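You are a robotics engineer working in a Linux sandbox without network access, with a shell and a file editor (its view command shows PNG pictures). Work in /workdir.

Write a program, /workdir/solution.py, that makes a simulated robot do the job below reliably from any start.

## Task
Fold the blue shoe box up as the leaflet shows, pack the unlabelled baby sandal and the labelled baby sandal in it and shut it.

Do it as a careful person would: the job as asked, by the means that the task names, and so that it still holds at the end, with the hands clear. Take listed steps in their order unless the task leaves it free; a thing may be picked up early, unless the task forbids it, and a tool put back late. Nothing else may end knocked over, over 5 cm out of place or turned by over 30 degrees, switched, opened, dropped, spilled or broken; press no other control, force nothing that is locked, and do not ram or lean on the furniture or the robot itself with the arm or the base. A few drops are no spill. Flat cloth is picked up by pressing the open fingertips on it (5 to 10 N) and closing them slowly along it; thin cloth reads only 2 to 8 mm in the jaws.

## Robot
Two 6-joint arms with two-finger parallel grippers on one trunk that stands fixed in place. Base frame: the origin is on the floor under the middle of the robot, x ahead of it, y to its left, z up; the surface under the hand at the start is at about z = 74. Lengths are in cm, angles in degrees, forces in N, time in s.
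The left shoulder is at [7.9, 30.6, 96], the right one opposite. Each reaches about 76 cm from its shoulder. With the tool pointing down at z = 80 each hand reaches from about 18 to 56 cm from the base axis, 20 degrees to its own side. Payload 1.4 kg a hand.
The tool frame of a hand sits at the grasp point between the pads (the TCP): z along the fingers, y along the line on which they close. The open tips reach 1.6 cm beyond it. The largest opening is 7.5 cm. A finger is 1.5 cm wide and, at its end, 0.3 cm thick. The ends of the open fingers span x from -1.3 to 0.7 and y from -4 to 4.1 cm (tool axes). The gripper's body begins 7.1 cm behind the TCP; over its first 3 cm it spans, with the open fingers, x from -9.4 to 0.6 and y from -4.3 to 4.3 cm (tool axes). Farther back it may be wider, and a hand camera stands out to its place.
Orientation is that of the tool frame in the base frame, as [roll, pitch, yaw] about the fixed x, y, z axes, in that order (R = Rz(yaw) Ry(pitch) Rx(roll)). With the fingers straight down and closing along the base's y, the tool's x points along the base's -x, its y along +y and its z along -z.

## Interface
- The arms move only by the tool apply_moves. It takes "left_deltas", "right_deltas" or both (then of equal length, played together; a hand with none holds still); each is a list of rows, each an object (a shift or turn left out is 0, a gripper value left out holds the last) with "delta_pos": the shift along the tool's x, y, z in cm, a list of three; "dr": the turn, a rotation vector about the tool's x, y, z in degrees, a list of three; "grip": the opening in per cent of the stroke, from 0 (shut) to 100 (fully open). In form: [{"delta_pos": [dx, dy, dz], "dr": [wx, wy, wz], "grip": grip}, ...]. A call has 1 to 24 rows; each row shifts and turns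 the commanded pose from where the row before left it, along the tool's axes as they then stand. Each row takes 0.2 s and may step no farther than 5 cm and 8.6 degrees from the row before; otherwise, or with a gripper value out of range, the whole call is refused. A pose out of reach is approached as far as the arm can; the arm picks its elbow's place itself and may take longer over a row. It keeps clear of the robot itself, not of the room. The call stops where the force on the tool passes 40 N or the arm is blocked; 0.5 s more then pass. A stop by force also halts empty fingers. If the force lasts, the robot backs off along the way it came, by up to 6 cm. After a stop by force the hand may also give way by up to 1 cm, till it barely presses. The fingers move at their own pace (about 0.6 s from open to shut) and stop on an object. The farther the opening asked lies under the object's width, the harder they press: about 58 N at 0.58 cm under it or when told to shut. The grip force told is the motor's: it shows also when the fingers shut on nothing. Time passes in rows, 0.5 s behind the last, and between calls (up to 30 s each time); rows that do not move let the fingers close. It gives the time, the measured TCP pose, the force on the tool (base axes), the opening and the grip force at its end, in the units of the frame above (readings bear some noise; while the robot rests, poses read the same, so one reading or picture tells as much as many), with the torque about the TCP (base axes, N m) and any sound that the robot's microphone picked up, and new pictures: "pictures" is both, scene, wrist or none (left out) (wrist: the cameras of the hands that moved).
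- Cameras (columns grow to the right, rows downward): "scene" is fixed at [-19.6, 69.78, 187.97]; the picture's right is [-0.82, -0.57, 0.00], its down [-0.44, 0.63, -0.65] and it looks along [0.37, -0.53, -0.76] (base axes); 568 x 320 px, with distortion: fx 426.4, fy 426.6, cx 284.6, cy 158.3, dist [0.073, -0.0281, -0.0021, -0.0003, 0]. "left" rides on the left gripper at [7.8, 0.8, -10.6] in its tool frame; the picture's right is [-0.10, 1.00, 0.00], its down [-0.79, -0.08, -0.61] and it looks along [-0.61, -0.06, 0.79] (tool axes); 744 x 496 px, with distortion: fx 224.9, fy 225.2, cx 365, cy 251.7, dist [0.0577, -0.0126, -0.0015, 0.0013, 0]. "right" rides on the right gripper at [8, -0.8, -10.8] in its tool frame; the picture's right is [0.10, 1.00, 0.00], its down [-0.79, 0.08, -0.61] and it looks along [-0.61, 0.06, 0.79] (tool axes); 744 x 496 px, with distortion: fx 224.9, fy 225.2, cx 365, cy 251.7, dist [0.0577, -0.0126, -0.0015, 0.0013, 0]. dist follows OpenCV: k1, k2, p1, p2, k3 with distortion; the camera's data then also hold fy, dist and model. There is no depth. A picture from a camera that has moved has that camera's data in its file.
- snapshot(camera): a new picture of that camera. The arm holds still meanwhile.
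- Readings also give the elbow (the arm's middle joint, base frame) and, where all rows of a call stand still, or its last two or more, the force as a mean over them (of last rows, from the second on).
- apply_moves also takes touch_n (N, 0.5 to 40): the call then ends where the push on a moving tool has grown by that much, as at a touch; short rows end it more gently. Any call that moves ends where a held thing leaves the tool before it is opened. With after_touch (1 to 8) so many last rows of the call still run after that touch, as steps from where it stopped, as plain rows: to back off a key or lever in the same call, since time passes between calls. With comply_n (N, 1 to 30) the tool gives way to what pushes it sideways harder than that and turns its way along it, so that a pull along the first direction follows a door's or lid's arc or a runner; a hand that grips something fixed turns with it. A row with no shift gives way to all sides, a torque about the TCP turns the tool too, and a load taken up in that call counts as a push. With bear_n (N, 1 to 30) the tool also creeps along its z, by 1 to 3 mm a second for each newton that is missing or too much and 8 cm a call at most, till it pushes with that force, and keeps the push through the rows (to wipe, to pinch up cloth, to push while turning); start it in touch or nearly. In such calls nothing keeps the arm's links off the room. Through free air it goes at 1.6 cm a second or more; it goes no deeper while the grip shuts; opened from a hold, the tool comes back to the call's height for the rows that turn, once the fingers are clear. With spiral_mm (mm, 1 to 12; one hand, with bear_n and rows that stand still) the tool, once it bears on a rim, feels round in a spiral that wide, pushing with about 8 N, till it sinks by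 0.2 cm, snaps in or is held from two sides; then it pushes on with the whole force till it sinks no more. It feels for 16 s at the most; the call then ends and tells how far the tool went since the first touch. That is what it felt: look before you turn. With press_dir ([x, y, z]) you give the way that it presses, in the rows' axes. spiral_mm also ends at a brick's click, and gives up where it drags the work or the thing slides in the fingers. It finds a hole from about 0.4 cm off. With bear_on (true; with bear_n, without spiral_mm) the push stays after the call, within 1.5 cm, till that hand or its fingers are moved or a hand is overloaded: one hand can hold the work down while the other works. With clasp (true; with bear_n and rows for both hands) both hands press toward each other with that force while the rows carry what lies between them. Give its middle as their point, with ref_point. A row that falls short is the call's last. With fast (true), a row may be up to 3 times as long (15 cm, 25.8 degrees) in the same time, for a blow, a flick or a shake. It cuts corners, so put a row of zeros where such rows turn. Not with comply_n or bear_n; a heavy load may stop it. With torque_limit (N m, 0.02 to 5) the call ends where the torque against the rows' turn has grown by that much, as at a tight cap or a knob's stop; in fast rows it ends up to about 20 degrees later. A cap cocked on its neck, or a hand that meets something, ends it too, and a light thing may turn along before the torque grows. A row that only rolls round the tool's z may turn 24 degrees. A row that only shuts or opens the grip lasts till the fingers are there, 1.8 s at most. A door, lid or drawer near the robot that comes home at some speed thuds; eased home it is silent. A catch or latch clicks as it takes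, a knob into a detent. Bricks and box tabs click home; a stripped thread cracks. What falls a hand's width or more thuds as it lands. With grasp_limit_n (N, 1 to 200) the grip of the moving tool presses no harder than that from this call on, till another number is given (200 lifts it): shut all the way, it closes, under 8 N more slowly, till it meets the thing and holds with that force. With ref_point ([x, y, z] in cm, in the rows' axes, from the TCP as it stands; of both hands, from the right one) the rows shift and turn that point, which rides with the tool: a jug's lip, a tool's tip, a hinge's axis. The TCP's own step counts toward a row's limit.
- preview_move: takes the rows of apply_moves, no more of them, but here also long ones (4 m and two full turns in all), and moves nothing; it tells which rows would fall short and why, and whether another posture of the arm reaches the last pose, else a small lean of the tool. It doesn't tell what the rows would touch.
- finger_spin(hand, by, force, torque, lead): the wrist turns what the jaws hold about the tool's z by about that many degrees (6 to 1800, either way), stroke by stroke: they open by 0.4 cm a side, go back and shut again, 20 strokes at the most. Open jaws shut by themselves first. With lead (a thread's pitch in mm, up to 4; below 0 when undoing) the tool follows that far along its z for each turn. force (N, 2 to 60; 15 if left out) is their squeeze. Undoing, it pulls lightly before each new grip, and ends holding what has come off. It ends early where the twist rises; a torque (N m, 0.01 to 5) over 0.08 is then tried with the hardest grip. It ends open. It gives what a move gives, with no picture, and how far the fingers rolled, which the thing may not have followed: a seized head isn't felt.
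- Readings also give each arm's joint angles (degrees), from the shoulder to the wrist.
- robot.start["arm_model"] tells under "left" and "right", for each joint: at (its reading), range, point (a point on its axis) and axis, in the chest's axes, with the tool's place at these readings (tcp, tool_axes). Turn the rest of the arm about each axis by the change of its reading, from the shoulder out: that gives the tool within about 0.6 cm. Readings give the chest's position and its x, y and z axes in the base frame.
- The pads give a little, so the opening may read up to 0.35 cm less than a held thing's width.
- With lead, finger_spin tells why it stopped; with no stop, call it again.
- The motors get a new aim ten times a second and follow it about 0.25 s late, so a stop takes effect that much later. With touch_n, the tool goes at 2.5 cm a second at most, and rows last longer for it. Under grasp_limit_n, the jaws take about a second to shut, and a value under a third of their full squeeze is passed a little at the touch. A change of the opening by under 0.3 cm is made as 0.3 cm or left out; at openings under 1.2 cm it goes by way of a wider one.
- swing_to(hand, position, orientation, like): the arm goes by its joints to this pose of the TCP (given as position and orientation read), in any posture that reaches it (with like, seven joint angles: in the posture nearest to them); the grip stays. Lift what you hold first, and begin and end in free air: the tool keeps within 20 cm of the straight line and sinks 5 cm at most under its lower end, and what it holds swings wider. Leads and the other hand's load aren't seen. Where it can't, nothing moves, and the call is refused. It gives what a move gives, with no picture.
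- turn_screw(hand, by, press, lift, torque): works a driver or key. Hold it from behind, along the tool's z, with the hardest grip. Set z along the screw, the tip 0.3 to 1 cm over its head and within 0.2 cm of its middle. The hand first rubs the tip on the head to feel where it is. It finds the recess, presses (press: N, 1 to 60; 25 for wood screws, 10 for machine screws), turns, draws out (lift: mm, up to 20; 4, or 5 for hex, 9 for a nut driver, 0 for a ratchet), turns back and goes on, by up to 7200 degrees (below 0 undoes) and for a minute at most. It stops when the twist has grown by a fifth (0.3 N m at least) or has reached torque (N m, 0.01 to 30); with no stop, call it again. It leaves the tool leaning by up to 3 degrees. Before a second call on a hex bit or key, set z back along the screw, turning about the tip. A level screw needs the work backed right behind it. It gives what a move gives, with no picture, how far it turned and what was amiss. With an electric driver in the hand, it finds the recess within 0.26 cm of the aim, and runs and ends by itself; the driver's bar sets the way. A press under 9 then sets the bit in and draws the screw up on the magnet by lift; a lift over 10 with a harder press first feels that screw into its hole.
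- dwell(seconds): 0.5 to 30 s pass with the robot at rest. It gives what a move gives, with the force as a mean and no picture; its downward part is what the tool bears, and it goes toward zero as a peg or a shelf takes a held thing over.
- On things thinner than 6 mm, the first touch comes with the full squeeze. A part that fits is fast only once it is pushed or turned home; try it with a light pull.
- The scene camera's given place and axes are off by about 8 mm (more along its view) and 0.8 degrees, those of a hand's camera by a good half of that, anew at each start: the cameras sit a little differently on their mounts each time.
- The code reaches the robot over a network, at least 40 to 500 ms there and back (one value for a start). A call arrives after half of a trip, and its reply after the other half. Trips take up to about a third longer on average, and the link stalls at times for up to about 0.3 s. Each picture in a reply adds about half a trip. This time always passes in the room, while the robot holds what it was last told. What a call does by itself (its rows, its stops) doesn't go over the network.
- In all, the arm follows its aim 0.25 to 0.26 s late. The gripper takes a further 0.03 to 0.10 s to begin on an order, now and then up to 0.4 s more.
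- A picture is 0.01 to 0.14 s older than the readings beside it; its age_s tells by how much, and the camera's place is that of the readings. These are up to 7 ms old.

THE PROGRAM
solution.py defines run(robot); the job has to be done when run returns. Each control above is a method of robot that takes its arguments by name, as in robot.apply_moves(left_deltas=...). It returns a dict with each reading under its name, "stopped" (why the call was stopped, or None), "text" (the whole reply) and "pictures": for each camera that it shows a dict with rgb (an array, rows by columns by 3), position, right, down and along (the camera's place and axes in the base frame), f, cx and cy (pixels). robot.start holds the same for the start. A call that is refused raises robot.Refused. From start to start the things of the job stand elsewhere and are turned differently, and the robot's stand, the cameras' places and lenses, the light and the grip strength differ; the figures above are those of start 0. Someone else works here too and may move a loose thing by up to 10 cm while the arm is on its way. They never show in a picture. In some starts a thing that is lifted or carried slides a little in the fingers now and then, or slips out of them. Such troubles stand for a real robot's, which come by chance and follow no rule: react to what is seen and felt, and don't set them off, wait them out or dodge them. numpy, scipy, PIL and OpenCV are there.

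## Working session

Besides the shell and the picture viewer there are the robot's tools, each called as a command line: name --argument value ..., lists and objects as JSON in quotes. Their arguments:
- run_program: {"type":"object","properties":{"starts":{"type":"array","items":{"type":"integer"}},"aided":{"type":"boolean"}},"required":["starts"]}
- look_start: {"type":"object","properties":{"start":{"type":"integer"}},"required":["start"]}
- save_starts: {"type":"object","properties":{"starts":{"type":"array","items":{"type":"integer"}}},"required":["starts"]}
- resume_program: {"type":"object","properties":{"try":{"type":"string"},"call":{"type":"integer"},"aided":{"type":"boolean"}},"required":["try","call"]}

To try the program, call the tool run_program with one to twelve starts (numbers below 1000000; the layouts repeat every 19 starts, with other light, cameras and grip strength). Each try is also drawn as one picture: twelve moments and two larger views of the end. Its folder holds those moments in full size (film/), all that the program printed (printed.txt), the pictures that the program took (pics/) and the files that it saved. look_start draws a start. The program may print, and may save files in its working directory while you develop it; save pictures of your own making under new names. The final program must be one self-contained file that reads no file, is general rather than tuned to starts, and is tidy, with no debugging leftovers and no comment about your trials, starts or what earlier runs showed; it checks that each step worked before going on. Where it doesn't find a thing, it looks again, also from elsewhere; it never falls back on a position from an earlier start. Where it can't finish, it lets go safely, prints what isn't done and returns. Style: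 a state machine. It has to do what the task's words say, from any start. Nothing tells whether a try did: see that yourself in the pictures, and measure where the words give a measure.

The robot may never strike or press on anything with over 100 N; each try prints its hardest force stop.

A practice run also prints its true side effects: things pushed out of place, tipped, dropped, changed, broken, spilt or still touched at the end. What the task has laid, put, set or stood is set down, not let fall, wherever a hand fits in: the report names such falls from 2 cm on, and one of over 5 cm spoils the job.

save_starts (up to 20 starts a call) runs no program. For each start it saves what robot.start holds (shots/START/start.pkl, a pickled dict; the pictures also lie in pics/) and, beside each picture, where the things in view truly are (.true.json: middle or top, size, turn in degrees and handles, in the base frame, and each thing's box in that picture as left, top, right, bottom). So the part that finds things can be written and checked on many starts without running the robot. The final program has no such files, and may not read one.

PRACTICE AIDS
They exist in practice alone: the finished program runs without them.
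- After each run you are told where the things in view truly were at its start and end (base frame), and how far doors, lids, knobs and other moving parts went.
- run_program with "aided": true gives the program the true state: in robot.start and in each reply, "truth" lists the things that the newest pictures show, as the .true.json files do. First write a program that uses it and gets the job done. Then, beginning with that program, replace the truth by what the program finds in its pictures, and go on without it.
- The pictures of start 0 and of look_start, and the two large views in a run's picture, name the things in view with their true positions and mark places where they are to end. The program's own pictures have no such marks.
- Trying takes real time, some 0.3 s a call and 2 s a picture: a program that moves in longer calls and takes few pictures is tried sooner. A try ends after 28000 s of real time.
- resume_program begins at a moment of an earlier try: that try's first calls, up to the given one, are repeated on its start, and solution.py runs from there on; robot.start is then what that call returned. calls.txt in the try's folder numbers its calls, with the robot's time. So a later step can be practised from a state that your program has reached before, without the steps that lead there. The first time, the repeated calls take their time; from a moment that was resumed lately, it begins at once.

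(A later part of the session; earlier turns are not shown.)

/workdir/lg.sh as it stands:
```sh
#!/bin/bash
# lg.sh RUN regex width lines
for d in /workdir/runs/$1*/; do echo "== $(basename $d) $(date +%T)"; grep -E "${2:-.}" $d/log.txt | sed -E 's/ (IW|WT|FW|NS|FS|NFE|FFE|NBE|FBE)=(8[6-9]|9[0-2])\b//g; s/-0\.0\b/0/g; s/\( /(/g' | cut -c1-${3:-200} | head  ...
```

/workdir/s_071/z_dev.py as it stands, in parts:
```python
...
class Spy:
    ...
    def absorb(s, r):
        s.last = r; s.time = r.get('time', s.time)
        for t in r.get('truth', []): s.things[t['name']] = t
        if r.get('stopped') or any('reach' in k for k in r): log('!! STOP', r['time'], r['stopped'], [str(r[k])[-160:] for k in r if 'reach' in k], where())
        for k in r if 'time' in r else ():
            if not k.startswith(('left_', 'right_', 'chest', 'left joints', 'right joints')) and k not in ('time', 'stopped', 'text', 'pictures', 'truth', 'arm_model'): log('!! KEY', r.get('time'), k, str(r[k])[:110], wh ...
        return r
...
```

run_program --starts '[0,2,8,6]' --aided true

```text
start 0: the program ran to its end; ended at 754 s after 290 calls; force stops 0; side effects: bx box is still touched; picture: runs/072_start0/film.png
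truly, at the start (base frame, cm): blue shoe box middle [31.4, -10.7, 74.1], turned 16.0 degrees; unlabelled baby sandal middle [35.3, 29.6, 76.6], turned 50.0 degrees; blue shoe box inside top [31.4, -10.6, 74.2], turned 16.0 degrees; labelled baby sandal middle [31.6, -47.9, 76.6], turned -98.0 degrees; blue shoe box inner wall middle [36.9, -29.5, 74.1], turned to -0.0 degrees (shut 90.0, open 0.0); blue shoe box wall top middle [35.9, -26.1, 74.1], turned to -0.0 degrees (shut 90.0, open 0.0); folded child t-shirt middle [35.1, 55.8, 79.1], turned -90.0 degrees; blue shoe box front wall middle [34.9, -22.6, 74.1], turned to -0.0 degrees (shut 90.0, open 0.0); folded child t-shirt middle [35.3, 56.5, 77.1], turned -89.0 degrees; folded child t-shirt middle [34.1, 55.9, 75.0], turned -91.0 degrees; blue shoe box left front ear middle [23.2, -25.3, 74.1], turned to -0.0 degrees (shut 90.0, open 0.0); blue shoe box right front ear middle [46.1, -18.7, 74.1], turned to -0.0 degrees (shut 90.0, open 0.0); blue shoe box lid flap middle [21.5, 23.7, 74.1], turned to 0.0 degrees (shut 90.0, open 0.0); blue shoe box left side middle [19.9, -14.0, 74.1], turned to -0.0 degrees (shut 90.0, open 0.0); blue shoe box right side middle [42.9, -7.4, 74.1], turned to -0.0 degrees (shut 90.0, open 0.0); blue shoe box right lid wing middle [35.0, 16.1, 74.1], turned to 0.0 degrees (shut 90.0, open 0.0)
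truly, at the end (base frame, cm): blue shoe box middle [38.2, -12.5, 74.1], turned 0.0 degrees; unlabelled baby sandal middle [37.7, 33.9, 76.6], turned 92.0 degrees; blue shoe box inside top [38.2, -12.4, 74.2], turned 0.0 degrees; labelled baby sandal middle [41.5, -51.6, 76.6], turned -90.0 degrees; blue shoe box left back ear middle [32.2, -3.7, 77.6], turned to 87.5 degrees (shut 90.0, open 0.0); blue shoe box back wall middle [38.1, -0.1, 74.2], turned to 1.2 degrees (shut 90.0, open 0.0); blue shoe box right back ear middle [44.1, -3.6, 77.7], turned to 88.3 degrees (shut 90.0, open 0.0); blue shoe box left side middle [29.3, -12.6, 77.4], turned to 85.7 degrees (shut 90.0, open 0.0); blue shoe box right side middle [47.1, -12.5, 77.4], turned to 84.9 degrees (shut 90.0, open 0.0); blue shoe box inner wall middle [38.3, -32.1, 74.2], turned to -1.6 degrees (shut 90.0, open 0.0); blue shoe box left front ear middle [32.3, -21.5, 77.6], turned to 86.3 degrees (shut 90.0, open 0.0); blue shoe box wall top middle [38.3, -28.5, 74.2], turned to 1.4 degrees (shut 90.0, open 0.0); blue shoe box right front ear middle [44.2, -21.4, 77.7], turned to 86.8 degrees (shut 90.0, open 0.0); blue shoe box front wall middle [38.2, -24.9, 74.1], turned to 0.4 degrees (shut 90.0, open 0.0); blue shoe box lid middle [38.1, 11.8, 74.2], turned to -1.6 degrees (shut 90.0, open 0.0); blue shoe box left lid wing middle [27.2, 12.2, 74.2], turned to 1.0 degrees (shut 90.0, open 0.0)
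truly, parts that move: blue shoe box inner wall turns from 90 (shut) to 0 (open) degrees: -0 at the start, -1.6 to 8 on the way, -1.6 at the end; blue shoe box wall top turns from 90 (shut) to 0 (open) degrees: -0 at the start, -0.3 to 10.7 on the way, 1.4 at the end; blue shoe box front wall turns from 90 (shut) to 0 (open) degrees: -0 at the start, -0.1 to 3.9 on the way, 0.4 at the end; blue shoe box left front ear turns from 90 (shut) to 0 (open) degrees: -0 at the start, -14.6 to 145.5 on the way, 86.3 at the end; blue shoe box right front ear turns from 90 (shut) to 0 (open) degrees: -0 at the start, -28.2 to 146.2 on the way, 86.8 at the end; blue shoe box lid flap turns from 90 (shut) to 0 (open) degrees: 0 at the start, 0 to 1.5 on the way, 0.3 at the end; blue shoe box left side turns from 90 (shut) to 0 (open) degrees: -0 at the start, -0 to 143.5 on the way, 85.7 at the end; blue shoe box right side turns from 90 (shut) to 0 (open) degrees: -0 at the start, -0 to 148.7 on the way, 84.9 at the end
folding and locking the front wall: the inner wall lies flat again
folding and locking the front wall: the inner wall lies flat again
folding and locking the front wall: the inner wall lies flat again

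start 2: the program ran to its end; ended at 229 s after 118 calls; force stops 0; side effects: bx box left side is still touched; picture: runs/072_start2/film.png
truly, at the start (base frame, cm): blue shoe box middle [51.6, -4.5, 74.1], turned 162.0 degrees; unlabelled baby sandal middle [55.6, 26.7, 76.6], turned 70.0 degrees; blue shoe box inside top [51.6, -4.7, 74.2], turned 162.0 degrees; labelled baby sandal middle [35.8, -53.9, 76.6], turned -31.0 degrees; folded child t-shirt middle [45.1, 55.8, 79.1], turned -90.0 degrees; folded child t-shirt middle [45.3, 56.5, 77.1], turned -89.0 degrees; folded child t-shirt middle [44.1, 55.9, 75.0], turned -91.0 degrees; blue shoe box lid flap middle [40.7, -38.7, 74.1], turned to 0.0 degrees (shut 90.0, open 0.0); blue shoe box right lid wing middle [33.7, -24.8, 74.1], turned to 0.0 degrees (shut 90.0, open 0.0); blue shoe box lid middle [44.2, -27.7, 74.1], turned to -0.0 degrees (shut 90.0, open 0.0); blue shoe box right front ear middle [43.8, 10.3, 74.1], turned to -0.0 degrees (shut 90.0, open 0.0); blue shoe box left lid wing middle [54.4, -31.4, 74.1], turned to -0.0 degrees (shut 90.0, open 0.0); top drawer cabinet drawer middle [-15.0, -70.1, 87.2], slid to 0.0 (shut 0.0, open 37.5)
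truly, at the end (base frame, cm): blue shoe box middle [39.9, 13.3, 74.1], turned -178.0 degrees; unlabelled baby sandal middle [59.6, 37.0, 76.6], turned 95.0 degrees; blue shoe box inside top [39.9, 13.2, 74.3], turned -178.0 degrees; labelled baby sandal middle [35.8, -53.9, 76.6], turned -31.0 degrees; blue shoe box left back ear middle [52.1, 1.9, 74.2], turned to 0.5 degrees (shut 90.0, open 0.0); blue shoe box left side middle [51.8, 13.7, 74.1], turned to -0.0 degrees (shut 90.0, open 0.0); blue shoe box back wall middle [40.2, 0.9, 74.1], turned to 0.0 degrees (shut 90.0, open 0.0); blue shoe box left lid wing middle [51.4, -11.1, 74.1], turned to 0.2 degrees (shut 90.0, open 0.0); blue shoe box left front ear middle [51.5, 25.4, 74.1], turned to 0.0 degrees (shut 90.0, open 0.0); blue shoe box lid middle [40.5, -11.0, 74.1], turned to -0.0 degrees (shut 90.0, open 0.0); blue shoe box front wall middle [39.5, 25.7, 74.1], turned to 0.0 degrees (shut 90.0, open 0.0); blue shoe box inner wall middle [39.4, 32.9, 74.1], turned to 0.1 degrees (shut 90.0, open 0.0); blue shoe box right back ear middle [28.3, 1.3, 74.1], turned to 0.0 degrees (shut 90.0, open 0.0); blue shoe box wall top middle [39.4, 29.4, 74.1], turned to 0.2 degrees (shut 90.0, open 0.0); blue shoe box right side middle [27.9, 13.0, 74.1], turned to 0.1 degrees (shut 90.0, open 0.0); folded child t-shirt middle [45.1, 55.8, 79.1], turned -90.0 degrees
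truly, parts that move: blue shoe box lid flap turns from 90 (shut) to 0 (open) degrees: 0 at the start, 0 to 0.2 on the way, 0.2 at the end; blue shoe box right lid wing turns from 90 (shut) to 0 (open) degrees: 0 at the start, 0 to 0.1 on the way, 0.1 at the end; blue shoe box lid turns from 90 (shut) to 0 (open) degrees: -0 at the start, -0 to -0 on the way, -0 at the end; blue shoe box right front ear turns from 90 (shut) to 0 (open) degrees: -0 at the start, -0 to -0 on the way, 0 at the end; blue shoe box left lid wing turns from 90 (shut) to 0 (open) degrees: -0 at the start, -0 to 0.2 on the way, 0.2 at the end; top drawer cabinet drawer slides from 0 (shut) to 375 (open) mm: 0 at the start, 0 to 0 on the way, 0 at the end; blue shoe box inner wall turns from 90 (shut) to 0 (open) degrees: 0 at the start, 0 to 0.4 on the way, 0.1 at the end; blue shoe box wall top turns from 90 (shut) to 0 (open) degrees: -0 at the start, -0.4 to 0.2 on the way, 0.2 at the end
folding the far side up: a move ended early: stopped in row 15 (right hand): the arm was blocked (hand on something outside); the commanded pose is now the measured one
folding the far side up: a move ended early: stopped in row 15 (right hand): the arm was blocked (hand on something outside); the commanded pose is now the measured one
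folding the far side up: a move ended early: stopped in row 15 (right hand): the arm was blocked (hand on something outside); the commanded pose is now the measured one

start 8: the program ran to its end; ended at 321 s after 148 calls; force stops 1, the hardest at 40 N; side effects: bx box right side is still touched; picture: runs/072_start8/film.png
truly, at the start (base frame, cm): blue shoe box middle [48.8, -15.1, 74.1], turned 36.0 degrees; unlabelled baby sandal middle [62.0, 20.9, 76.6], turned -118.0 degrees; blue shoe box inside top [48.7, -14.9, 74.2], turned 36.0 degrees; labelled baby sandal middle [53.5, -50.7, 76.6], turned -49.0 degrees; folded child t-shirt middle [50.1, 50.8, 79.1], turned -90.0 degrees; folded child t-shirt middle [50.3, 51.5, 77.1], turned -89.0 degrees; folded child t-shirt middle [49.1, 50.9, 75.0], turned -91.0 degrees; blue shoe box lid flap middle [27.8, 14.0, 74.1], turned to 0.0 degrees (shut 90.0, open 0.0); blue shoe box right lid wing middle [43.1, 11.4, 74.1], turned to 0.0 degrees (shut 90.0, open 0.0); blue shoe box left front ear middle [46.0, -31.5, 74.1], turned to -0.0 degrees (shut 90.0, open 0.0); top drawer cabinet drawer middle [-10.0, -75.1, 87.2], slid to 0.0 (shut 0.0, open 37.5); second drawer cabinet drawer middle [-10.0, -75.1, 77.9], slid to 0.0 (shut 0.0, open 37.5); blue shoe box left side middle [39.1, -22.1, 74.1], turned to -0.0 degrees (shut 90.0, open 0.0)
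truly, at the end (base frame, cm): blue shoe box middle [40.0, -13.3, 74.1], turned -1.0 degrees; unlabelled baby sandal middle [62.0, 20.9, 76.6], turned -118.0 degrees; blue shoe box inside top [40.0, -13.1, 74.2], turned -1.0 degrees; labelled baby sandal middle [53.5, -50.7, 76.6], turned -49.0 degrees; blue shoe box right back ear middle [52.1, -1.7, 74.1], turned to 0.3 degrees (shut 90.0, open 0.0); blue shoe box right side middle [52.0, -13.4, 74.1], turned to -0.0 degrees (shut 90.0, open 0.0); blue shoe box back wall middle [40.2, -0.9, 74.1], turned to 0.0 degrees (shut 90.0, open 0.0); blue shoe box right lid wing middle [51.2, 11.3, 74.1], turned to 0.3 degrees (shut 90.0, open 0.0); blue shoe box right front ear middle [51.8, -25.2, 74.1], turned to 0.1 degrees (shut 90.0, open 0.0); blue shoe box lid middle [40.3, 11.1, 74.1], turned to -0.0 degrees (shut 90.0, open 0.0); blue shoe box front wall middle [39.8, -25.7, 74.1], turned to -0.0 degrees (shut 90.0, open 0.0); blue shoe box inner wall middle [39.7, -32.8, 74.2], turned to 0.0 degrees (shut 90.0, open 0.0); blue shoe box left back ear middle [28.2, -1.4, 74.1], turned to 0.0 degrees (shut 90.0, open 0.0); blue shoe box wall top middle [39.8, -29.3, 74.1], turned to 0.5 degrees (shut 90.0, open 0.0); blue shoe box left front ear middle [27.9, -24.8, 74.1], turned to 0.1 degrees (shut 90.0, open 0.0); blue shoe box left side middle [28.0, -13.1, 74.1], turned to 0.1 degrees (shut 90.0, open 0.0)
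truly, parts that move: blue shoe box lid flap turns from 90 (shut) to 0 (open) degrees: 0 at the start, 0 to 0.2 on the way, 0.2 at the end; blue shoe box right lid wing turns from 90 (shut) to 0 (open) degrees: 0 at the start, 0 to 0.3 on the way, 0.3 at the end; blue shoe box left front ear turns from 90 (shut) to 0 (open) degrees: -0 at the start, -0 to 0.3 on the way, 0.1 at the end; top drawer cabinet drawer slides from 0 (shut) to 375 (open) mm: 0 at the start, 0 to 0 on the way, 0 at the end; second drawer cabinet drawer slides from 0 (shut) to 375 (open) mm: 0 at the start, 0 to 0 on the way, 0 at the end; blue shoe box left side turns from 90 (shut) to 0 (open) degrees: -0 at the start, -0 to 0.1 on the way, 0.1 at the end; blue shoe box lid turns from 90 (shut) to 0 (open) degrees: -0 at the start, -0 to -0 on the way, -0 at the end; blue shoe box left back ear turns from 90 (shut) to 0 (open) degrees: 0 at the start, 0 to 0 on the way, 0 at the end
calibrating the arms: the views of the blank do not agree
laying the blank out: a move ended early: stopped in row 3 (left hand): the force on the tool passed its limit at 40 N (the readings are from after the stop); the commanded pose is now the measured one
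folding the far side up: a move ended early: stopped in row 15 (left hand): the arm was blocked (hand on something outside); the commanded pose is now the measured one

start 6: the program ran to its end; ended at 880 s after 340 calls; force stops 0; side effects: bx box front is still touched; bx box inner is still touched; bx box flap is still touched; picture: runs/072_start6/film.png
truly, at the start (base frame, cm): blue shoe box middle [38.1, -13.6, 74.1], turned -28.0 degrees; unlabelled baby sandal middle [48.8, 32.5, 76.6], turned -41.0 degrees; blue shoe box inside top [38.2, -13.5, 74.2], turned -28.0 degrees; labelled baby sandal middle [43.8, -46.7, 76.6], turned -117.0 degrees; folded child t-shirt middle [40.1, 60.8, 79.1], turned -90.0 degrees; folded child t-shirt middle [40.3, 61.5, 77.1], turned -89.0 degrees; folded child t-shirt middle [39.1, 60.9, 75.0], turned -91.0 degrees; tape dispenser middle [-2.0, -73.0, 99.6], turned -160.0 degrees; blue shoe box inner wall middle [29.0, -30.9, 74.1], turned to -0.0 degrees (shut 90.0, open 0.0); blue shoe box left lid wing middle [40.0, 13.4, 74.1], turned to -0.0 degrees (shut 90.0, open 0.0); blue shoe box wall top middle [30.7, -27.8, 74.1], turned to -0.0 degrees (shut 90.0, open 0.0); blue shoe box front wall middle [32.4, -24.6, 74.1], turned to -0.0 degrees (shut 90.0, open 0.0); blue shoe box lid flap middle [54.8, 18.1, 74.1], turned to 0.0 degrees (shut 90.0, open 0.0); blue shoe box right front ear middle [43.2, -29.5, 74.1], turned to -0.0 degrees (shut 90.0, open 0.0); blue shoe box left front ear middle [22.1, -18.4, 74.1], turned to -0.0 degrees (shut 90.0, open 0.0); marker pen middle [-20.0, -65.0, 96.9], turned -70.0 degrees
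truly, at the end (base frame, cm): blue shoe box middle [39.9, -14.1, 74.1], turned -25.0 degrees; unlabelled baby sandal middle [38.4, 33.1, 76.6], turned -86.0 degrees; blue shoe box inside top [40.0, -14.0, 74.2], turned -25.0 degrees; labelled baby sandal middle [40.0, -51.6, 76.6], turned -89.0 degrees; blue shoe box wall top middle [36.3, -22.0, 80.8], turned to 86.6 degrees (shut 90.0, open 0.0); blue shoe box inner wall middle [36.4, -21.8, 77.5], turned to 93.8 degrees (shut 90.0, open 0.0); blue shoe box front wall middle [36.2, -22.3, 77.5], turned to 90.3 degrees (shut 90.0, open 0.0); blue shoe box left front ear middle [31.1, -19.7, 77.5], turned to 90.0 degrees (shut 90.0, open 0.0); blue shoe box right front ear middle [41.5, -24.5, 77.5], turned to 90.0 degrees (shut 90.0, open 0.0); blue shoe box lid flap middle [52.8, 13.9, 88.4], turned to -9.7 degrees (shut 90.0, open 0.0); blue shoe box left side middle [32.1, -10.5, 77.5], turned to 89.1 degrees (shut 90.0, open 0.0); blue shoe box right side middle [47.8, -17.7, 77.5], turned to 89.1 degrees (shut 90.0, open 0.0); blue shoe box left lid wing middle [40.5, 7.1, 86.1], turned to 86.9 degrees (shut 90.0, open 0.0); blue shoe box lid middle [48.4, 4.4, 83.6], turned to -30.4 degrees (shut 90.0, open 0.0); blue shoe box left back ear middle [38.4, -3.6, 77.5], turned to 87.4 degrees (shut 90.0, open 0.0); blue shoe box right back ear middle [48.9, -8.4, 77.5], turned to 87.4 degrees (shut 90.0, open 0.0)
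truly, parts that move: blue shoe box inner wall turns from 90 (shut) to 0 (open) degrees: -0 at the start, -2.2 to 114.7 on the way, 93.8 at the end; blue shoe box left lid wing turns from 90 (shut) to 0 (open) degrees: -0 at the start, -0.3 to 146 on the way, 86.9 at the end; blue shoe box wall top turns from 90 (shut) to 0 (open) degrees: -0 at the start, -0 to 89 on the way, 86.6 at the end; blue shoe box front wall turns from 90 (shut) to 0 (open) degrees: -0 at the start, -1.5 to 90.5 on the way, 90.3 at the end; blue shoe box lid flap turns from 90 (shut) to 0 (open) degrees: 0 at the start, -10.3 to 1.6 on the way, -9.7 at the end; blue shoe box right front ear turns from 90 (shut) to 0 (open) degrees: -0 at the start, -26 to 139 on the way, 90 at the end; blue shoe box left front ear turns from 90 (shut) to 0 (open) degrees: -0 at the start, -20.2 to 144.5 on the way, 90 at the end; blue shoe box lid turns from 90 (shut) to 0 (open) degrees: -0 at the start, -30.4 to 9.9 on the way, -30.4 at the end
folding the wings of the lid: a move fell short
folding the wings of the lid: a move fell short
folding the flap of the lid: the jaws missed the flap
```

```bash
cd /workdir; ./lg.sh 072_start2 . 170 60 | tail -32 | head -16; ./lg.sh 072_start8 . 200 70
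```

```text
!! KEY 184.8 stops so far 1 lift_hold:1074
!! KEY 189.3 stops so far 1 go_home:1036
!! KEY 190.1 stops so far 1 let_go:1785
CHECKPOINT far_side5 190.1 lost
!! KEY 192.7 stops so far 1 locate:991
look 13 r 192.7 234/1 e0.6  1.26(40.0 -12.0 0.0) 1.23(38.0 -12.0 -6.0) | dA  box (41.2 -13.0 -1.0) err (1.4 0.2 0.0)
!! KEY 195.6 stops so far 1 go_home:1036
!! KEY 200.0 stops so far 1 hover:1044
look 14 l 200.0 116/2 e0.5   | dA  box (41.0 -12.7 -0.8) err (1.2 0.5 0.2)
!! STOP 204.2 stopped in row 15 (right hand): the arm was blocked (hand on something outside); the commanded pose is now the measured one [] hold:1068<loosen_far_side:158
!! KEY 204.2 stops so far 2 hold:1068
!! KEY 204.2 stopped in row 15 (right hand) the arm was blocked (hand on something outside); the commanded pose is now the measured one hold:1068
## TROUBLE FAR_SIDE: a move ended early: stopped in row 15 (right hand): the arm was blocked (hand on something outside); the commanded pose is now the measured one 204.2
   at require:23 < recover:293 < play:278 < follow:299 < hold:1068
!! KEY 206.1 stops so far 2 withdraw:1054
!! KEY 207.3 stops so far 2 go_home:1036
== 072_start8 08:51:47
CHECKPOINT search1 0.0 
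look 1 r 5.8 266/3 e0.6  1.51(48.0 -16.0 36.0) 1.47(48.0 -14.0 42.0) 1.45(38.0 -2.0 -138.0) | dA  box (49.1 -13.9 39.0) err (0.3 1.2 3.0)
CHECKPOINT calibrate2 11.1 
calib 0 [8.5 5.  9.8 8.  1.7 2.9 5.2 2.1] 74.00 (49.1 -13.9 39.0) err (0.3 1.2 3.0)
## TROUBLE CALIBRATE: the views of the blank do not agree 52.3 (48.8 -15.1 36.0 0.0) 
   at require:23 < survey:1023 < survey:1901 < calibrate:1570 < work:1797
CHECKPOINT calibrate3 61.4 lost
look 2 r 64.7 264/3 e0.6  1.50(48.0 -16.0 36.0) 1.46(48.0 -14.0 42.0) 0.63(22.0 -14.0 -72.0) | dA  box (49.1 -13.9 39.0) err (0.3 1.2 3.0)
calib 8 [5.4 5.9 6.8 5.3 1.6 3.1 5.2 2.4] 74.00 (49.5 -14.4 37.7) err (0.7 0.7 1.7)
CHECKPOINT lay_out4 109.6 
## scouted [(array([62.7, 21.3, 74. ]), 153), (array([62.2, 21.5, 74. ]), 150)] 114.6 l (54.0 40.1 21.5) lag (0 0 -0.5) w 7.51 (48.8 -15.1 36.0 0.0) U(62.0 20.9 2.6 -28.0 0.0) L(53.5 -50.7 2.6 41.0 0.
## scouted [(array([ 53.9, -51.2,  74. ]), 49), (array([ 54.1, -49.9,  74. ]), 53)] 122.1 r (54.1 -40.1 21.1) lag (0 0.1 -0.1) w 7.51 (48.8 -15.1 36.0 0.0) U(62.0 20.9 2.6 -28.0 0.0) L(53.5 -50.7 2.6 
look 7 r 128.0 170/0 e0.6   | dA  box (49.2 -14.9 37.9) err (0.4 0.2 1.9)
!! STOP 139.3 stopped in row 3 (left hand): the force on the tool passed its limit at 40 N (the readings are from after the stop); the commanded pose is now the measured one [] slide:1100<place_blank:
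!! KEY 139.3 stops so far 1, the hardest at 40 N slide:1100
!! KEY 139.3 stopped in row 3 (left hand) the force on the tool passed its limit at 40 N (the readings are from after the stop); the commanded pose is n slide:1100
## TROUBLE LAY_OUT: a move ended early: stopped in row 3 (left hand): the force on the tool passed its limit at 40 N (the readings are from after the stop); the commanded pose is now the measured one 
   at require:23 < recover:293 < play:278 < slide:1100 < place_blank:1121
!! KEY 141.8 stops so far 1, the hardest at 40 N withdraw:1054
!! KEY 145.3 stops so far 1, the hardest at 40 N go_home:1036
!! KEY 146.2 stops so far 1, the hardest at 40 N let_go:1785
!! KEY 148.2 stops so far 1, the hardest at 40 N withdraw:1054
!! KEY 151.8 stops so far 1, the hardest at 40 N go_home:1036
!! KEY 152.7 stops so far 1, the hardest at 40 N let_go:1785
CHECKPOINT lay_out5 152.7 lost
!! KEY 156.0 stops so far 1, the hardest at 40 N locate:991
look 8 r 156.0 262/3 e0.6  1.49(48.0 -16.0 36.0) 1.46(48.0 -14.0 42.0) 0.63(22.0 -12.0 -72.0) | dA  box (49.2 -14.0 38.3) err (0.6 1.0 2.3)
!! KEY 159.8 stops so far 1, the hardest at 40 N go_home:1036
!! KEY 161.7 stops so far 1, the hardest at 40 N scout:1424
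!! KEY 164.4 stops so far 1, the hardest at 40 N scout:1424
## scouted [(array([62.7, 21.3, 74. ]), 153), (array([62.2, 21.4, 74. ]), 147)] 164.4 l (53.9 40.1 20.9) lag (0.0 -0.2 0.1) w 7.47 (48.6 -15.0 36.0 0.0) U(62.0 20.9 2.6 -28.0 0.0) L(53.5 -50.7 2.6 41.
!! KEY 167.3 stops so far 1, the hardest at 40 N go_home:1036
!! KEY 169.2 stops so far 1, the hardest at 40 N scout:1424
!! KEY 171.9 stops so far 1, the hardest at 40 N scout:1424
## scouted [(array([ 53.9, -51.3,  74. ]), 50), (array([ 54. , -49.9,  74. ]), 52)] 171.9 r (53.9 -40.0 20.8) lag (0.0 -0.1 0.2) w 7.49 (48.6 -15.0 36.0 0.0) U(62.0 20.9 2.6 -28.0 0.0) L(53.5 -50.7 2.
!! KEY 174.8 stops so far 1, the hardest at 40 N go_home:1036
!! KEY 177.8 stops so far 1, the hardest at 40 N hover:1044
look 13 r 177.8 171/1 e0.6   | dA  box (49.0 -14.8 38.3) err (0.4 0.2 2.3)
!! KEY 180.7 stops so far 1, the hardest at 40 N go_home:1036
!! KEY 184.3 stops so far 1, the hardest at 40 N slide:1095
!! KEY 187.8 stops so far 1, the hardest at 40 N slide:1095
!! KEY 193.4 stops so far 1, the hardest at 40 N slide:1100
!! KEY 194.6 stops so far 1, the hardest at 40 N slide:1100
!! KEY 196.5 stops so far 1, the hardest at 40 N slide:1103
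!! KEY 199.8 stops so far 1, the hardest at 40 N go_home:1036
!! KEY 203.4 stops so far 1, the hardest at 40 N hover:1044
look 14 r 203.4 195/2 e0.6   | dA  box (41.9 -12.3 7.1) err (0.1 0.6 2.1)
!! KEY 205.9 stops so far 1, the hardest at 40 N go_home:1036
!! KEY 209.4 stops so far 1, the hardest at 40 N slide:1095
!! KEY 213.0 stops so far 1, the hardest at 40 N slide:1095
!! KEY 216.1 stops so far 1, the hardest at 40 N slide:1100
!! KEY 218.1 stops so far 1, the hardest at 40 N slide:1103
!! KEY 221.4 stops so far 1, the hardest at 40 N go_home:1036
!! KEY 224.8 stops so far 1, the hardest at 40 N hover:1044
look 15 r 224.8 205/3 e0.6   | dA  box (40.6 -12.5 3.2) err (0 0.6 2.2)
!! KEY 227.5 stops so far 1, the hardest at 40 N go_home:1036
!! KEY 231.0 stops so far 1, the hardest at 40 N slide:1095
!! KEY 234.6 stops so far 1, the hardest at 40 N slide:1095
!! KEY 237.2 stops so far 1, the hardest at 40 N slide:1100
!! KEY 239.1 stops so far 1, the hardest at 40 N slide:1103
!! KEY 242.4 stops so far 1, the hardest at 40 N go_home:1036
!! KEY 245.8 stops so far 1, the hardest at 40 N hover:1044
look 16 r 245.8 206/2 e0.6   | dA  box (40.2 -12.5 2.2) err (0.0 0.6 2.2)
!! KEY 248.5 stops so far 1, the hardest at 40 N go_home:1036
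!! KEY 252.0 stops so far 1, the hardest at 40 N slide:1095
!! KEY 255.6 stops so far 1, the hardest at 40 N slide:1095
!! KEY 258.1 stops so far 1, the hardest at 40 N slide:1100
!! KEY 260.0 stops so far 1, the hardest at 40 N slide:1103
!! KEY 263.4 stops so far 1, the hardest at 40 N go_home:1036
!! KEY 266.7 stops so far 1, the hardest at 40 N hover:1044
```

```bash
cd /workdir && sed -i "s/if not k.startswith(('left_', 'right_', 'chest', 'left joints', 'right joints'))/if not k.startswith(('left_', 'right_', 'chest', 'stop'))/" s/z_dev.py && sed -i 's#grep -E "${2:-.}" $d/log.txt#grep -E "${2:-.}" $d/log.txt | grep -v "KEY.* stop"#' lg.sh && sed -i 's#s/-0\\.0\\b/0/g;#s/; the commanded pose is now the measured one//; s/-0\\.0\\b/0/g;#' lg.sh && ./lg.sh 072_start8 . 200 90 | tail -12; ./lg.sh 072_start2 'calib|STOP|held' 170; grep -h held runs/072_start[06]/log.txt | grep '##' | cut -c1-90; grep calib runs/072_start[06]/log.txt
```

```text
look 13 r 177.8 171/1 e0.6   | dA  box (49.0 -14.8 38.3) err (0.4 0.2 2.3)
look 14 r 203.4 195/2 e0.6   | dA  box (41.9 -12.3 7.1) err (0.1 0.6 2.1)
look 15 r 224.8 205/3 e0.6   | dA  box (40.6 -12.5 3.2) err (0 0.6 2.2)
look 16 r 245.8 206/2 e0.6   | dA  box (40.2 -12.5 2.2) err (0.0 0.6 2.2)
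look 17 r 266.7 207/3 e0.6   | dA  box (40.0 -12.6 1.4) err (0.1 0.5 1.4)
calib 16 [1.5 2.6 1.4 0.5 1.3 1.3 1.2 1.5 2.1 2.  2.9 1.4 0.8 1.7 0.9 1.7] 74.21 (40.1 -13.8 -2.1) err (0.2 -0.7 -2.1)
CHECKPOINT far_side6 310.4 
look 18 l 315.6 144/2 e0.4   | dA  box (39.9 -13.6 -2.2) err (0.0 -0.5 -2.2)
!! STOP 320.3 stopped in row 15 (left hand): the arm was blocked (hand on something outside) [] hold:1068<loosen_far_side:1584<fold_side:1609
## TROUBLE FAR_SIDE: a move ended early: stopped in row 15 (left hand): the arm was blocked (hand on something outside) 320.3 (40.0 -13.3 -1.0 0.0) 
   at require:23 < recover:293 < play:278 < follow:299 < hold:1068
HALT 320.3 
== 072_start2 08:52:03
CHECKPOINT calibrate2 9.8 
calib 8 [3.  4.2 2.9 4.7 3.9 3.2 2.2 4. ] 74.32 (51.7 5.6 20.8) err (0.1 1.1 2.8)
calib 16 [1.9 1.  1.3 1.4 1.1 1.9 1.3 1.3 1.1 1.9 2.3 0.5 1.2 1.5 1.6 1.6] 74.00 (41.0 -12.9 -1.0) err (1.1 0.4 0.0)
!! STOP 179.6 stopped in row 15 (right hand): the arm was blocked (hand on something outside) [] hold:1068<loosen_far_side:1584<fold_side:1609
!! STOP 204.2 stopped in row 15 (right hand): the arm was blocked (hand on something outside) [] hold:1068<loosen_far_side:1584<fold_side:1609
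!! STOP 228.8 stopped in row 15 (right hand): the arm was blocked (hand on something outside) [] hold:1068<loosen_far_side:1584<fold_side:1609
## held 253.1 l (11.6 6.9 -0.4) lag (-7.3 7.0 -10.1) w 0.0 (38.9 -12.5 1.0 0.0) 
## held 301.7 l (-3.3 7.8 -0.3) lag (-5.8 7.7 -6.9) w 0.0 (39.0 -12.5 1.0 0.0) FS=8
## held 363.2 l (-11.1 4.5 0.1) lag (-5.4 7.1 -6.4) w 0.0 (42.5 -11.7 1.0 0.0) FFE=-13 FS=
## held 406.5 l (1.2 7.1 -0.1) lag (-6.7 7.8 -8.2) w 0.0 (39.1 -12.1 1.0 0.0) FFE=-13 NS=1
## held 454.4 l (0.1 35.1 0.0) lag (-0.9 0.5 -2.3) w 0.0 (39.6 -12.1 2.0 0.0) FFE=-13 NS=8
## held 595.3 l (-0.9 5.0 -0.1) lag (-6.3 8.0 -7.6) w 0.0 (38.2 -12.5 0.0 0.0) NFE=86 FFE=
## held 662.7 l (-0.9 5.0 -0.1) lag (-6.3 8.0 -7.6) w 0.0 (38.2 -12.5 0.0 0.0) NFE=86 FFE=
## held 729.5 l (-0.7 5.2 -0.1) lag (-6.5 7.8 -7.6) w 0.0 (38.2 -12.5 0.0 0.0) NFE=86 FFE=
## held 230.7 l (11.8 6.8 -0.5) lag (-6.2 6.6 -9.2) w 0.0 (39.4 -11.7 1.0 0.0) 
## held 279.6 l (-3.6 7.5 -0.4) lag (-5.2 8.2 -6.6) w 0.0 (39.5 -11.7 1.0 0.0) FS=8
## held 342.1 l (-11.4 4.1 0.1) lag (-4.9 7.5 -6.4) w 0.0 (42.8 -12.9 -1.0 0.0) FFE=-11 FS
## held 385.1 l (0.9 6.8 -0.2) lag (-6.4 8.2 -8.1) w 0.0 (39.7 -13.1 -1.0 0.0) FFE=-11 FS=
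## held 434.3 l (0.0 35.0 -0.0) lag (-0.9 0.6 -2.3) w 0.0 (40.0 -13.2 0.0 0.0) FFE=-11 NFE
## held 576.5 l (-1.1 4.7 -0.2) lag (-6.2 8.2 -7.5) w 0.0 (38.2 -13.4 -3.0 0.0) FFE=82 NFE
runs/072_start0/log.txt:CHECKPOINT calibrate2 11.2 
runs/072_start0/log.txt:calib 8 [1.4 4.2 5.1 2.3 1.6 1.5 2.1 1.8] 74.28 (32.0 -10.4 16.8) err (0.6 0.3 0.8)
runs/072_start0/log.txt:calib 16 [0.8 2.4 2.5 0.6 1.5 0.7 1.4 2.2 2.  1.2 2.1 1.6 0.9 1.6 1.1 1.7] 73.95 (39.5 -12.8 -0.4) err (0.6 -0.3 -1.4)
runs/072_start6/log.txt:CHECKPOINT calibrate2 11.4 
runs/072_start6/log.txt:calib 8 [4.3 4.6 4.8 4.6 3.  4.2 4.  4.3] 74.00 (38.1 -14.0 -29.9) err (0.0 -0.4 -1.9)
runs/072_start6/log.txt:calib 16 [1.8 1.5 1.8 2.1 0.8 0.9 1.5 1.6 1.3 2.  2.  1.8 1.  1.5 1.5 1.3] 74.17 (39.9 -10.8 3.4) err (0.5 0.9 2.4)
```

```bash
cd /workdir && ./lg.sh 072_start0 . 170 200 | awk '/CHECKPOINT front/{f=1} f' | head -16;  ./lg.sh 072_start6 . 190 200 | awk '/CHECKPOINT back/{f=1} f'
```

```text
CHECKPOINT front9 583.4 
look 33 r 585.6 268/12 e1.1  WT=2 | dA FBE=4 NBE=6 box (39.0 -12.9 -0.9) err (0.8 -0.4 -0.9)
look 34 l 590.9 227/18 e0.5   | dA FBE=4 NBE=6 box (38.7 -12.9 -0.7) err (0.5 -0.4 -0.7)
## held 595.3 l (-0.9 5.0 -0.1) lag (-6.3 8.0 -7.6) w 0.0 (38.2 -12.5 0.0 0.0) FS=85
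look 35 r 597.1 154/15 e0.8  WT=-4 IW=2 | dA WT=-4 FBE=4 NBE=6 box (38.8 -13.1 -0.7) err (0.6 -0.6 -0.7)
## pushed 0.22 606.8 r (-1.4 -22.7 -0.1) lag (-0.8 3.0 -0.5) w 0.0 (38.2 -12.5 0.0 0.0) FS=85
## pried 609.2 r (-1.3 -22.3 2.6) lag (-0.3 2.7 -0.1) w 0.0 (38.2 -12.5 0.0 0.0) IW=8 WT=8 FW=4 FS=85
## pried 612.0 r (-1.6 -17.9 7.2) lag (0.2 0.3 0.2) w 0.0 (38.2 -12.5 0.0 0.0) FS=85
look 36 r 630.5 158/14 e0.8  WT=-4 IW=2 | dA FBE=4 NBE=6 box (38.8 -13.0 -0.4) err (0.6 -0.5 -0.4)
## TROUBLE FRONT: the inner wall lies flat again 630.5 (38.2 -12.5 0.0 0.0) FS=85
   at require:23 < front:1656 < work:1797
CHECKPOINT front10 643.8 lost
look 37 r 647.1 283/0 e0.7  1.22(40.0 -12.0 0.0) 1.16(40.0 -14.0 6.0) | dA IW=6 box (39.3 -13.1 -0.6) err (1.1 -0.6 -0.6)
look 38 r 653.2 295/14 e0.8  WT=-5 | dA WT=-5 FBE=4 NBE=6 box (38.6 -13.0 -0.4) err (0.4 -0.5 -0.4)
look 39 l 658.4 229/24 e0.6   | dA WT=-5 FBE=4 NBE=6 box (38.7 -13.0 -0.7) err (0.5 -0.5 -0.7)
## held 662.7 l (-0.9 5.0 -0.1) lag (-6.3 8.0 -7.6) w 0.0 (38.2 -12.5 0.0 0.0) FS=85
CHECKPOINT back12 679.3 
look 37 r 681.6 419/9 e0.7   | dA NBE=5 box (38.6 -12.8 -1.1) err (0.4 0.5 1.9)
## turned 688.9 r (0 -10.0 3.3) lag (-0.5 -0.9 -1.6) w 0.72 (39.0 -13.5 -8.0 19.0)
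## turned 696.9 r (0 -8.6 3.6) lag (-0.3 -0.5 -1.5) w 0.72 (39.1 -12.9 -8.0 1.0) L=7
## pinched 698.9 l (-3.2 33.9 11.6) lag (0.7 -0.4 0.0) w 0.15 (39.1 -12.9 -8.0 1.0) L=10
## back up 713.2 l (-2.6 7.0 26.9) lag (0.1 -0.2 0.0) w 0.15 (39.4 -12.9 -9.0 0.0) FL=-6 L=8 BW=90
look 38 l 722.0 333/22 e0.8  BW=32 | dA L=8 NBE=5 box (39.9 -11.9 -6.6) err (0.6 0.9 1.4)
CHECKPOINT wings13 722.0 
## turned 728.6 r (0.0 -9.9 3.4) lag (-0.1 -0.7 -2.3) w 0.72 (41.1 -18.0 20.0 19.0) BW=30
look 39 l 731.3 116/110 e0.9 BAD  | dA L=8 NBE=5 (41.1 -18.0 20.0 20.0)
## pinched 736.3 l (12.1 18.9 21.9) lag (0.1 0 0.8) w 0.15 (41.1 -17.9 20.0 20.0) L=9 BW=30
!! STOP 740.9 None ['row 17 (row 17: joint 4 at its end (1 is at the shoulder); short by 0.3 cm and 3.0 degrees)'] bend:1236<swing_by:1256<wings:1700
!! KEY 740.9 left hand out of reach, approached as far as the arm can row 17 (row 17: joint 4 at its end (1 is at the shoulder); short by 0.3 cm and 3.0 degrees) bend:1236
## TROUBLE WINGS: a move fell short 740.9 (41.2 -18.0 20.0 19.0) BW=30 FWi=91
   at play:285 < follow:299 < bend:1236 < swing_by:1256 < wings:1700
!! STOP 744.7 None ['row 1 (row 1: joint 4 at its end (1 is at the shoulder); short by 0.9 cm and 1.0 degrees)'] go_home:1036<let_go:1784
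!! KEY 744.7 left hand out of reach, approached as far as the arm can row 1 (row 1: joint 4 at its end (1 is at the shoulder); short by 0.9 cm and 1.0 degrees) go_home:1036
## turned 747.8 r (0.1 -8.6 3.6) lag (-0.6 0.1 -2.0) w 0.72 (40.9 -17.5 21.0 1.0) L=-2 BW=30 FWi=46
CHECKPOINT wings14 753.1 lost
!! STOP 756.5 None ['row 9 (row 9: the arm would meet the other arm; short by 3.0 cm and 2.0 degrees)'] locate:991
!! KEY 756.5 right hand out of reach, approached as far as the arm can row 9 (row 9: the arm would meet the other arm; short by 3.0 cm and 2.0 degrees) locate:991
## TROUBLE WINGS: a move fell short 756.5 (40.9 -17.5 21.0 0.0) L=-3 BW=29 FWi=46
   at play:285 < travel:322 < locate:991 < work:1796
CHECKPOINT wings15 768.9 lost
look 40 r 772.5 380/51 e0.8  1.56(42.0 -18.0 24.0) 1.49(42.0 -16.0 30.0) 0.81(38.0 -6.0 -72.0) | dA L=7 BW=-5 FWi=-46 box (41.7 -17.0 22.3) err (0.8 0.5 1.3)
look 41 r 781.7 345/12 e0.9   | dA L=10 NBE=5 BW=-5 FWi=-46 box (41.3 -17.2 22.5) err (0.4 0.3 1.5)
## turned 789.0 r (0.1 -10.3 3.5) lag (-0.2 -0.3 -2.4) w 0.72 (41.4 -18.3 20.0 18.0) IW=93 L=-3 BW=28 FWi=46
look 42 l 791.4 226/124 e0.8 BAD  | dA L=10 NBE=5 FWi=-46 (41.4 -18.3 20.0 18.0)
## pinched 796.4 l (12.5 20.6 21.4) lag (-0.3 0 -0.1) w 0.11 (40.8 -18.5 23.0 19.0) IW=93 BW=33 FWi=3
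## bent 814.3 l (4.9 18.6 23.1) lag (0 0.3 -0.3) w 0.11 (41.6 -17.8 19.0 19.0) IW=94 L=5 BW=27 FWi=145
look 43 l 828.1 288/12 e0.7   | dA L=9 NBE=5 box (42.6 -17.1 22.3) err (1.2 0.8 2.3)
## pinched 833.4 l (-12.3 19.9 22.0) lag (0.1 0.0 0) w 0.15 (41.4 -17.9 20.0 20.0) IW=94 BW=29 FWi=86
## bent 851.1 l (-5.1 17.9 23.2) lag (0.2 0.2 0.0) w 0.15 (41.4 -17.9 20.0 20.0) IW=94 NW=146 FL=-4 BW=36 FWi=86
## turned 863.5 r (0.4 -8.9 3.6) lag (-0.6 -0.4 -1.5) w 0.72 (39.5 -13.4 -21.0 0.0) IW=94 NW=87 BW=29 FWi=86
look 44 l 866.0 399/14 e0.7  NW=86 FWi=89 | dA L=9 NBE=5 box (40.1 -12.5 -19.7) err (0.6 0.9 1.3)
CHECKPOINT flap16 866.0 
## turned 869.4 r (0.3 -8.9 3.6) lag (-0.6 -0.4 -1.5) w 0.72 (39.5 -13.3 -22.0 0.0) IW=94 NW=87 L=-2 BW=29 FWi=86
look 45 l 874.5 248/26 e0.7   | dA L=9 NBE=5 box (40.2 -13.1 -19.5) err (0.7 0.2 2.5)
## pinched 878.9 l (-2.0 33.9 15.2) lag (-0.5 -2.3 -0.3) w 0.0 (39.9 -14.1 -25.0 0.0) IW=94 NW=87 FL=-10 L=-29 BW=29 FWi=86
## TROUBLE FLAP: the jaws missed the flap 878.9 (39.9 -14.1 -25.0 0.0) IW=94 NW=87 FL=-10 L=-29 BW=29 FWi=86
   at require:23 < pinch:1220 < take:1231 < swing_by:1255 < flap:1715
HALT 878.9 IW=94 NW=87 FL=-10 L=-30 BW=29 FWi=86
```

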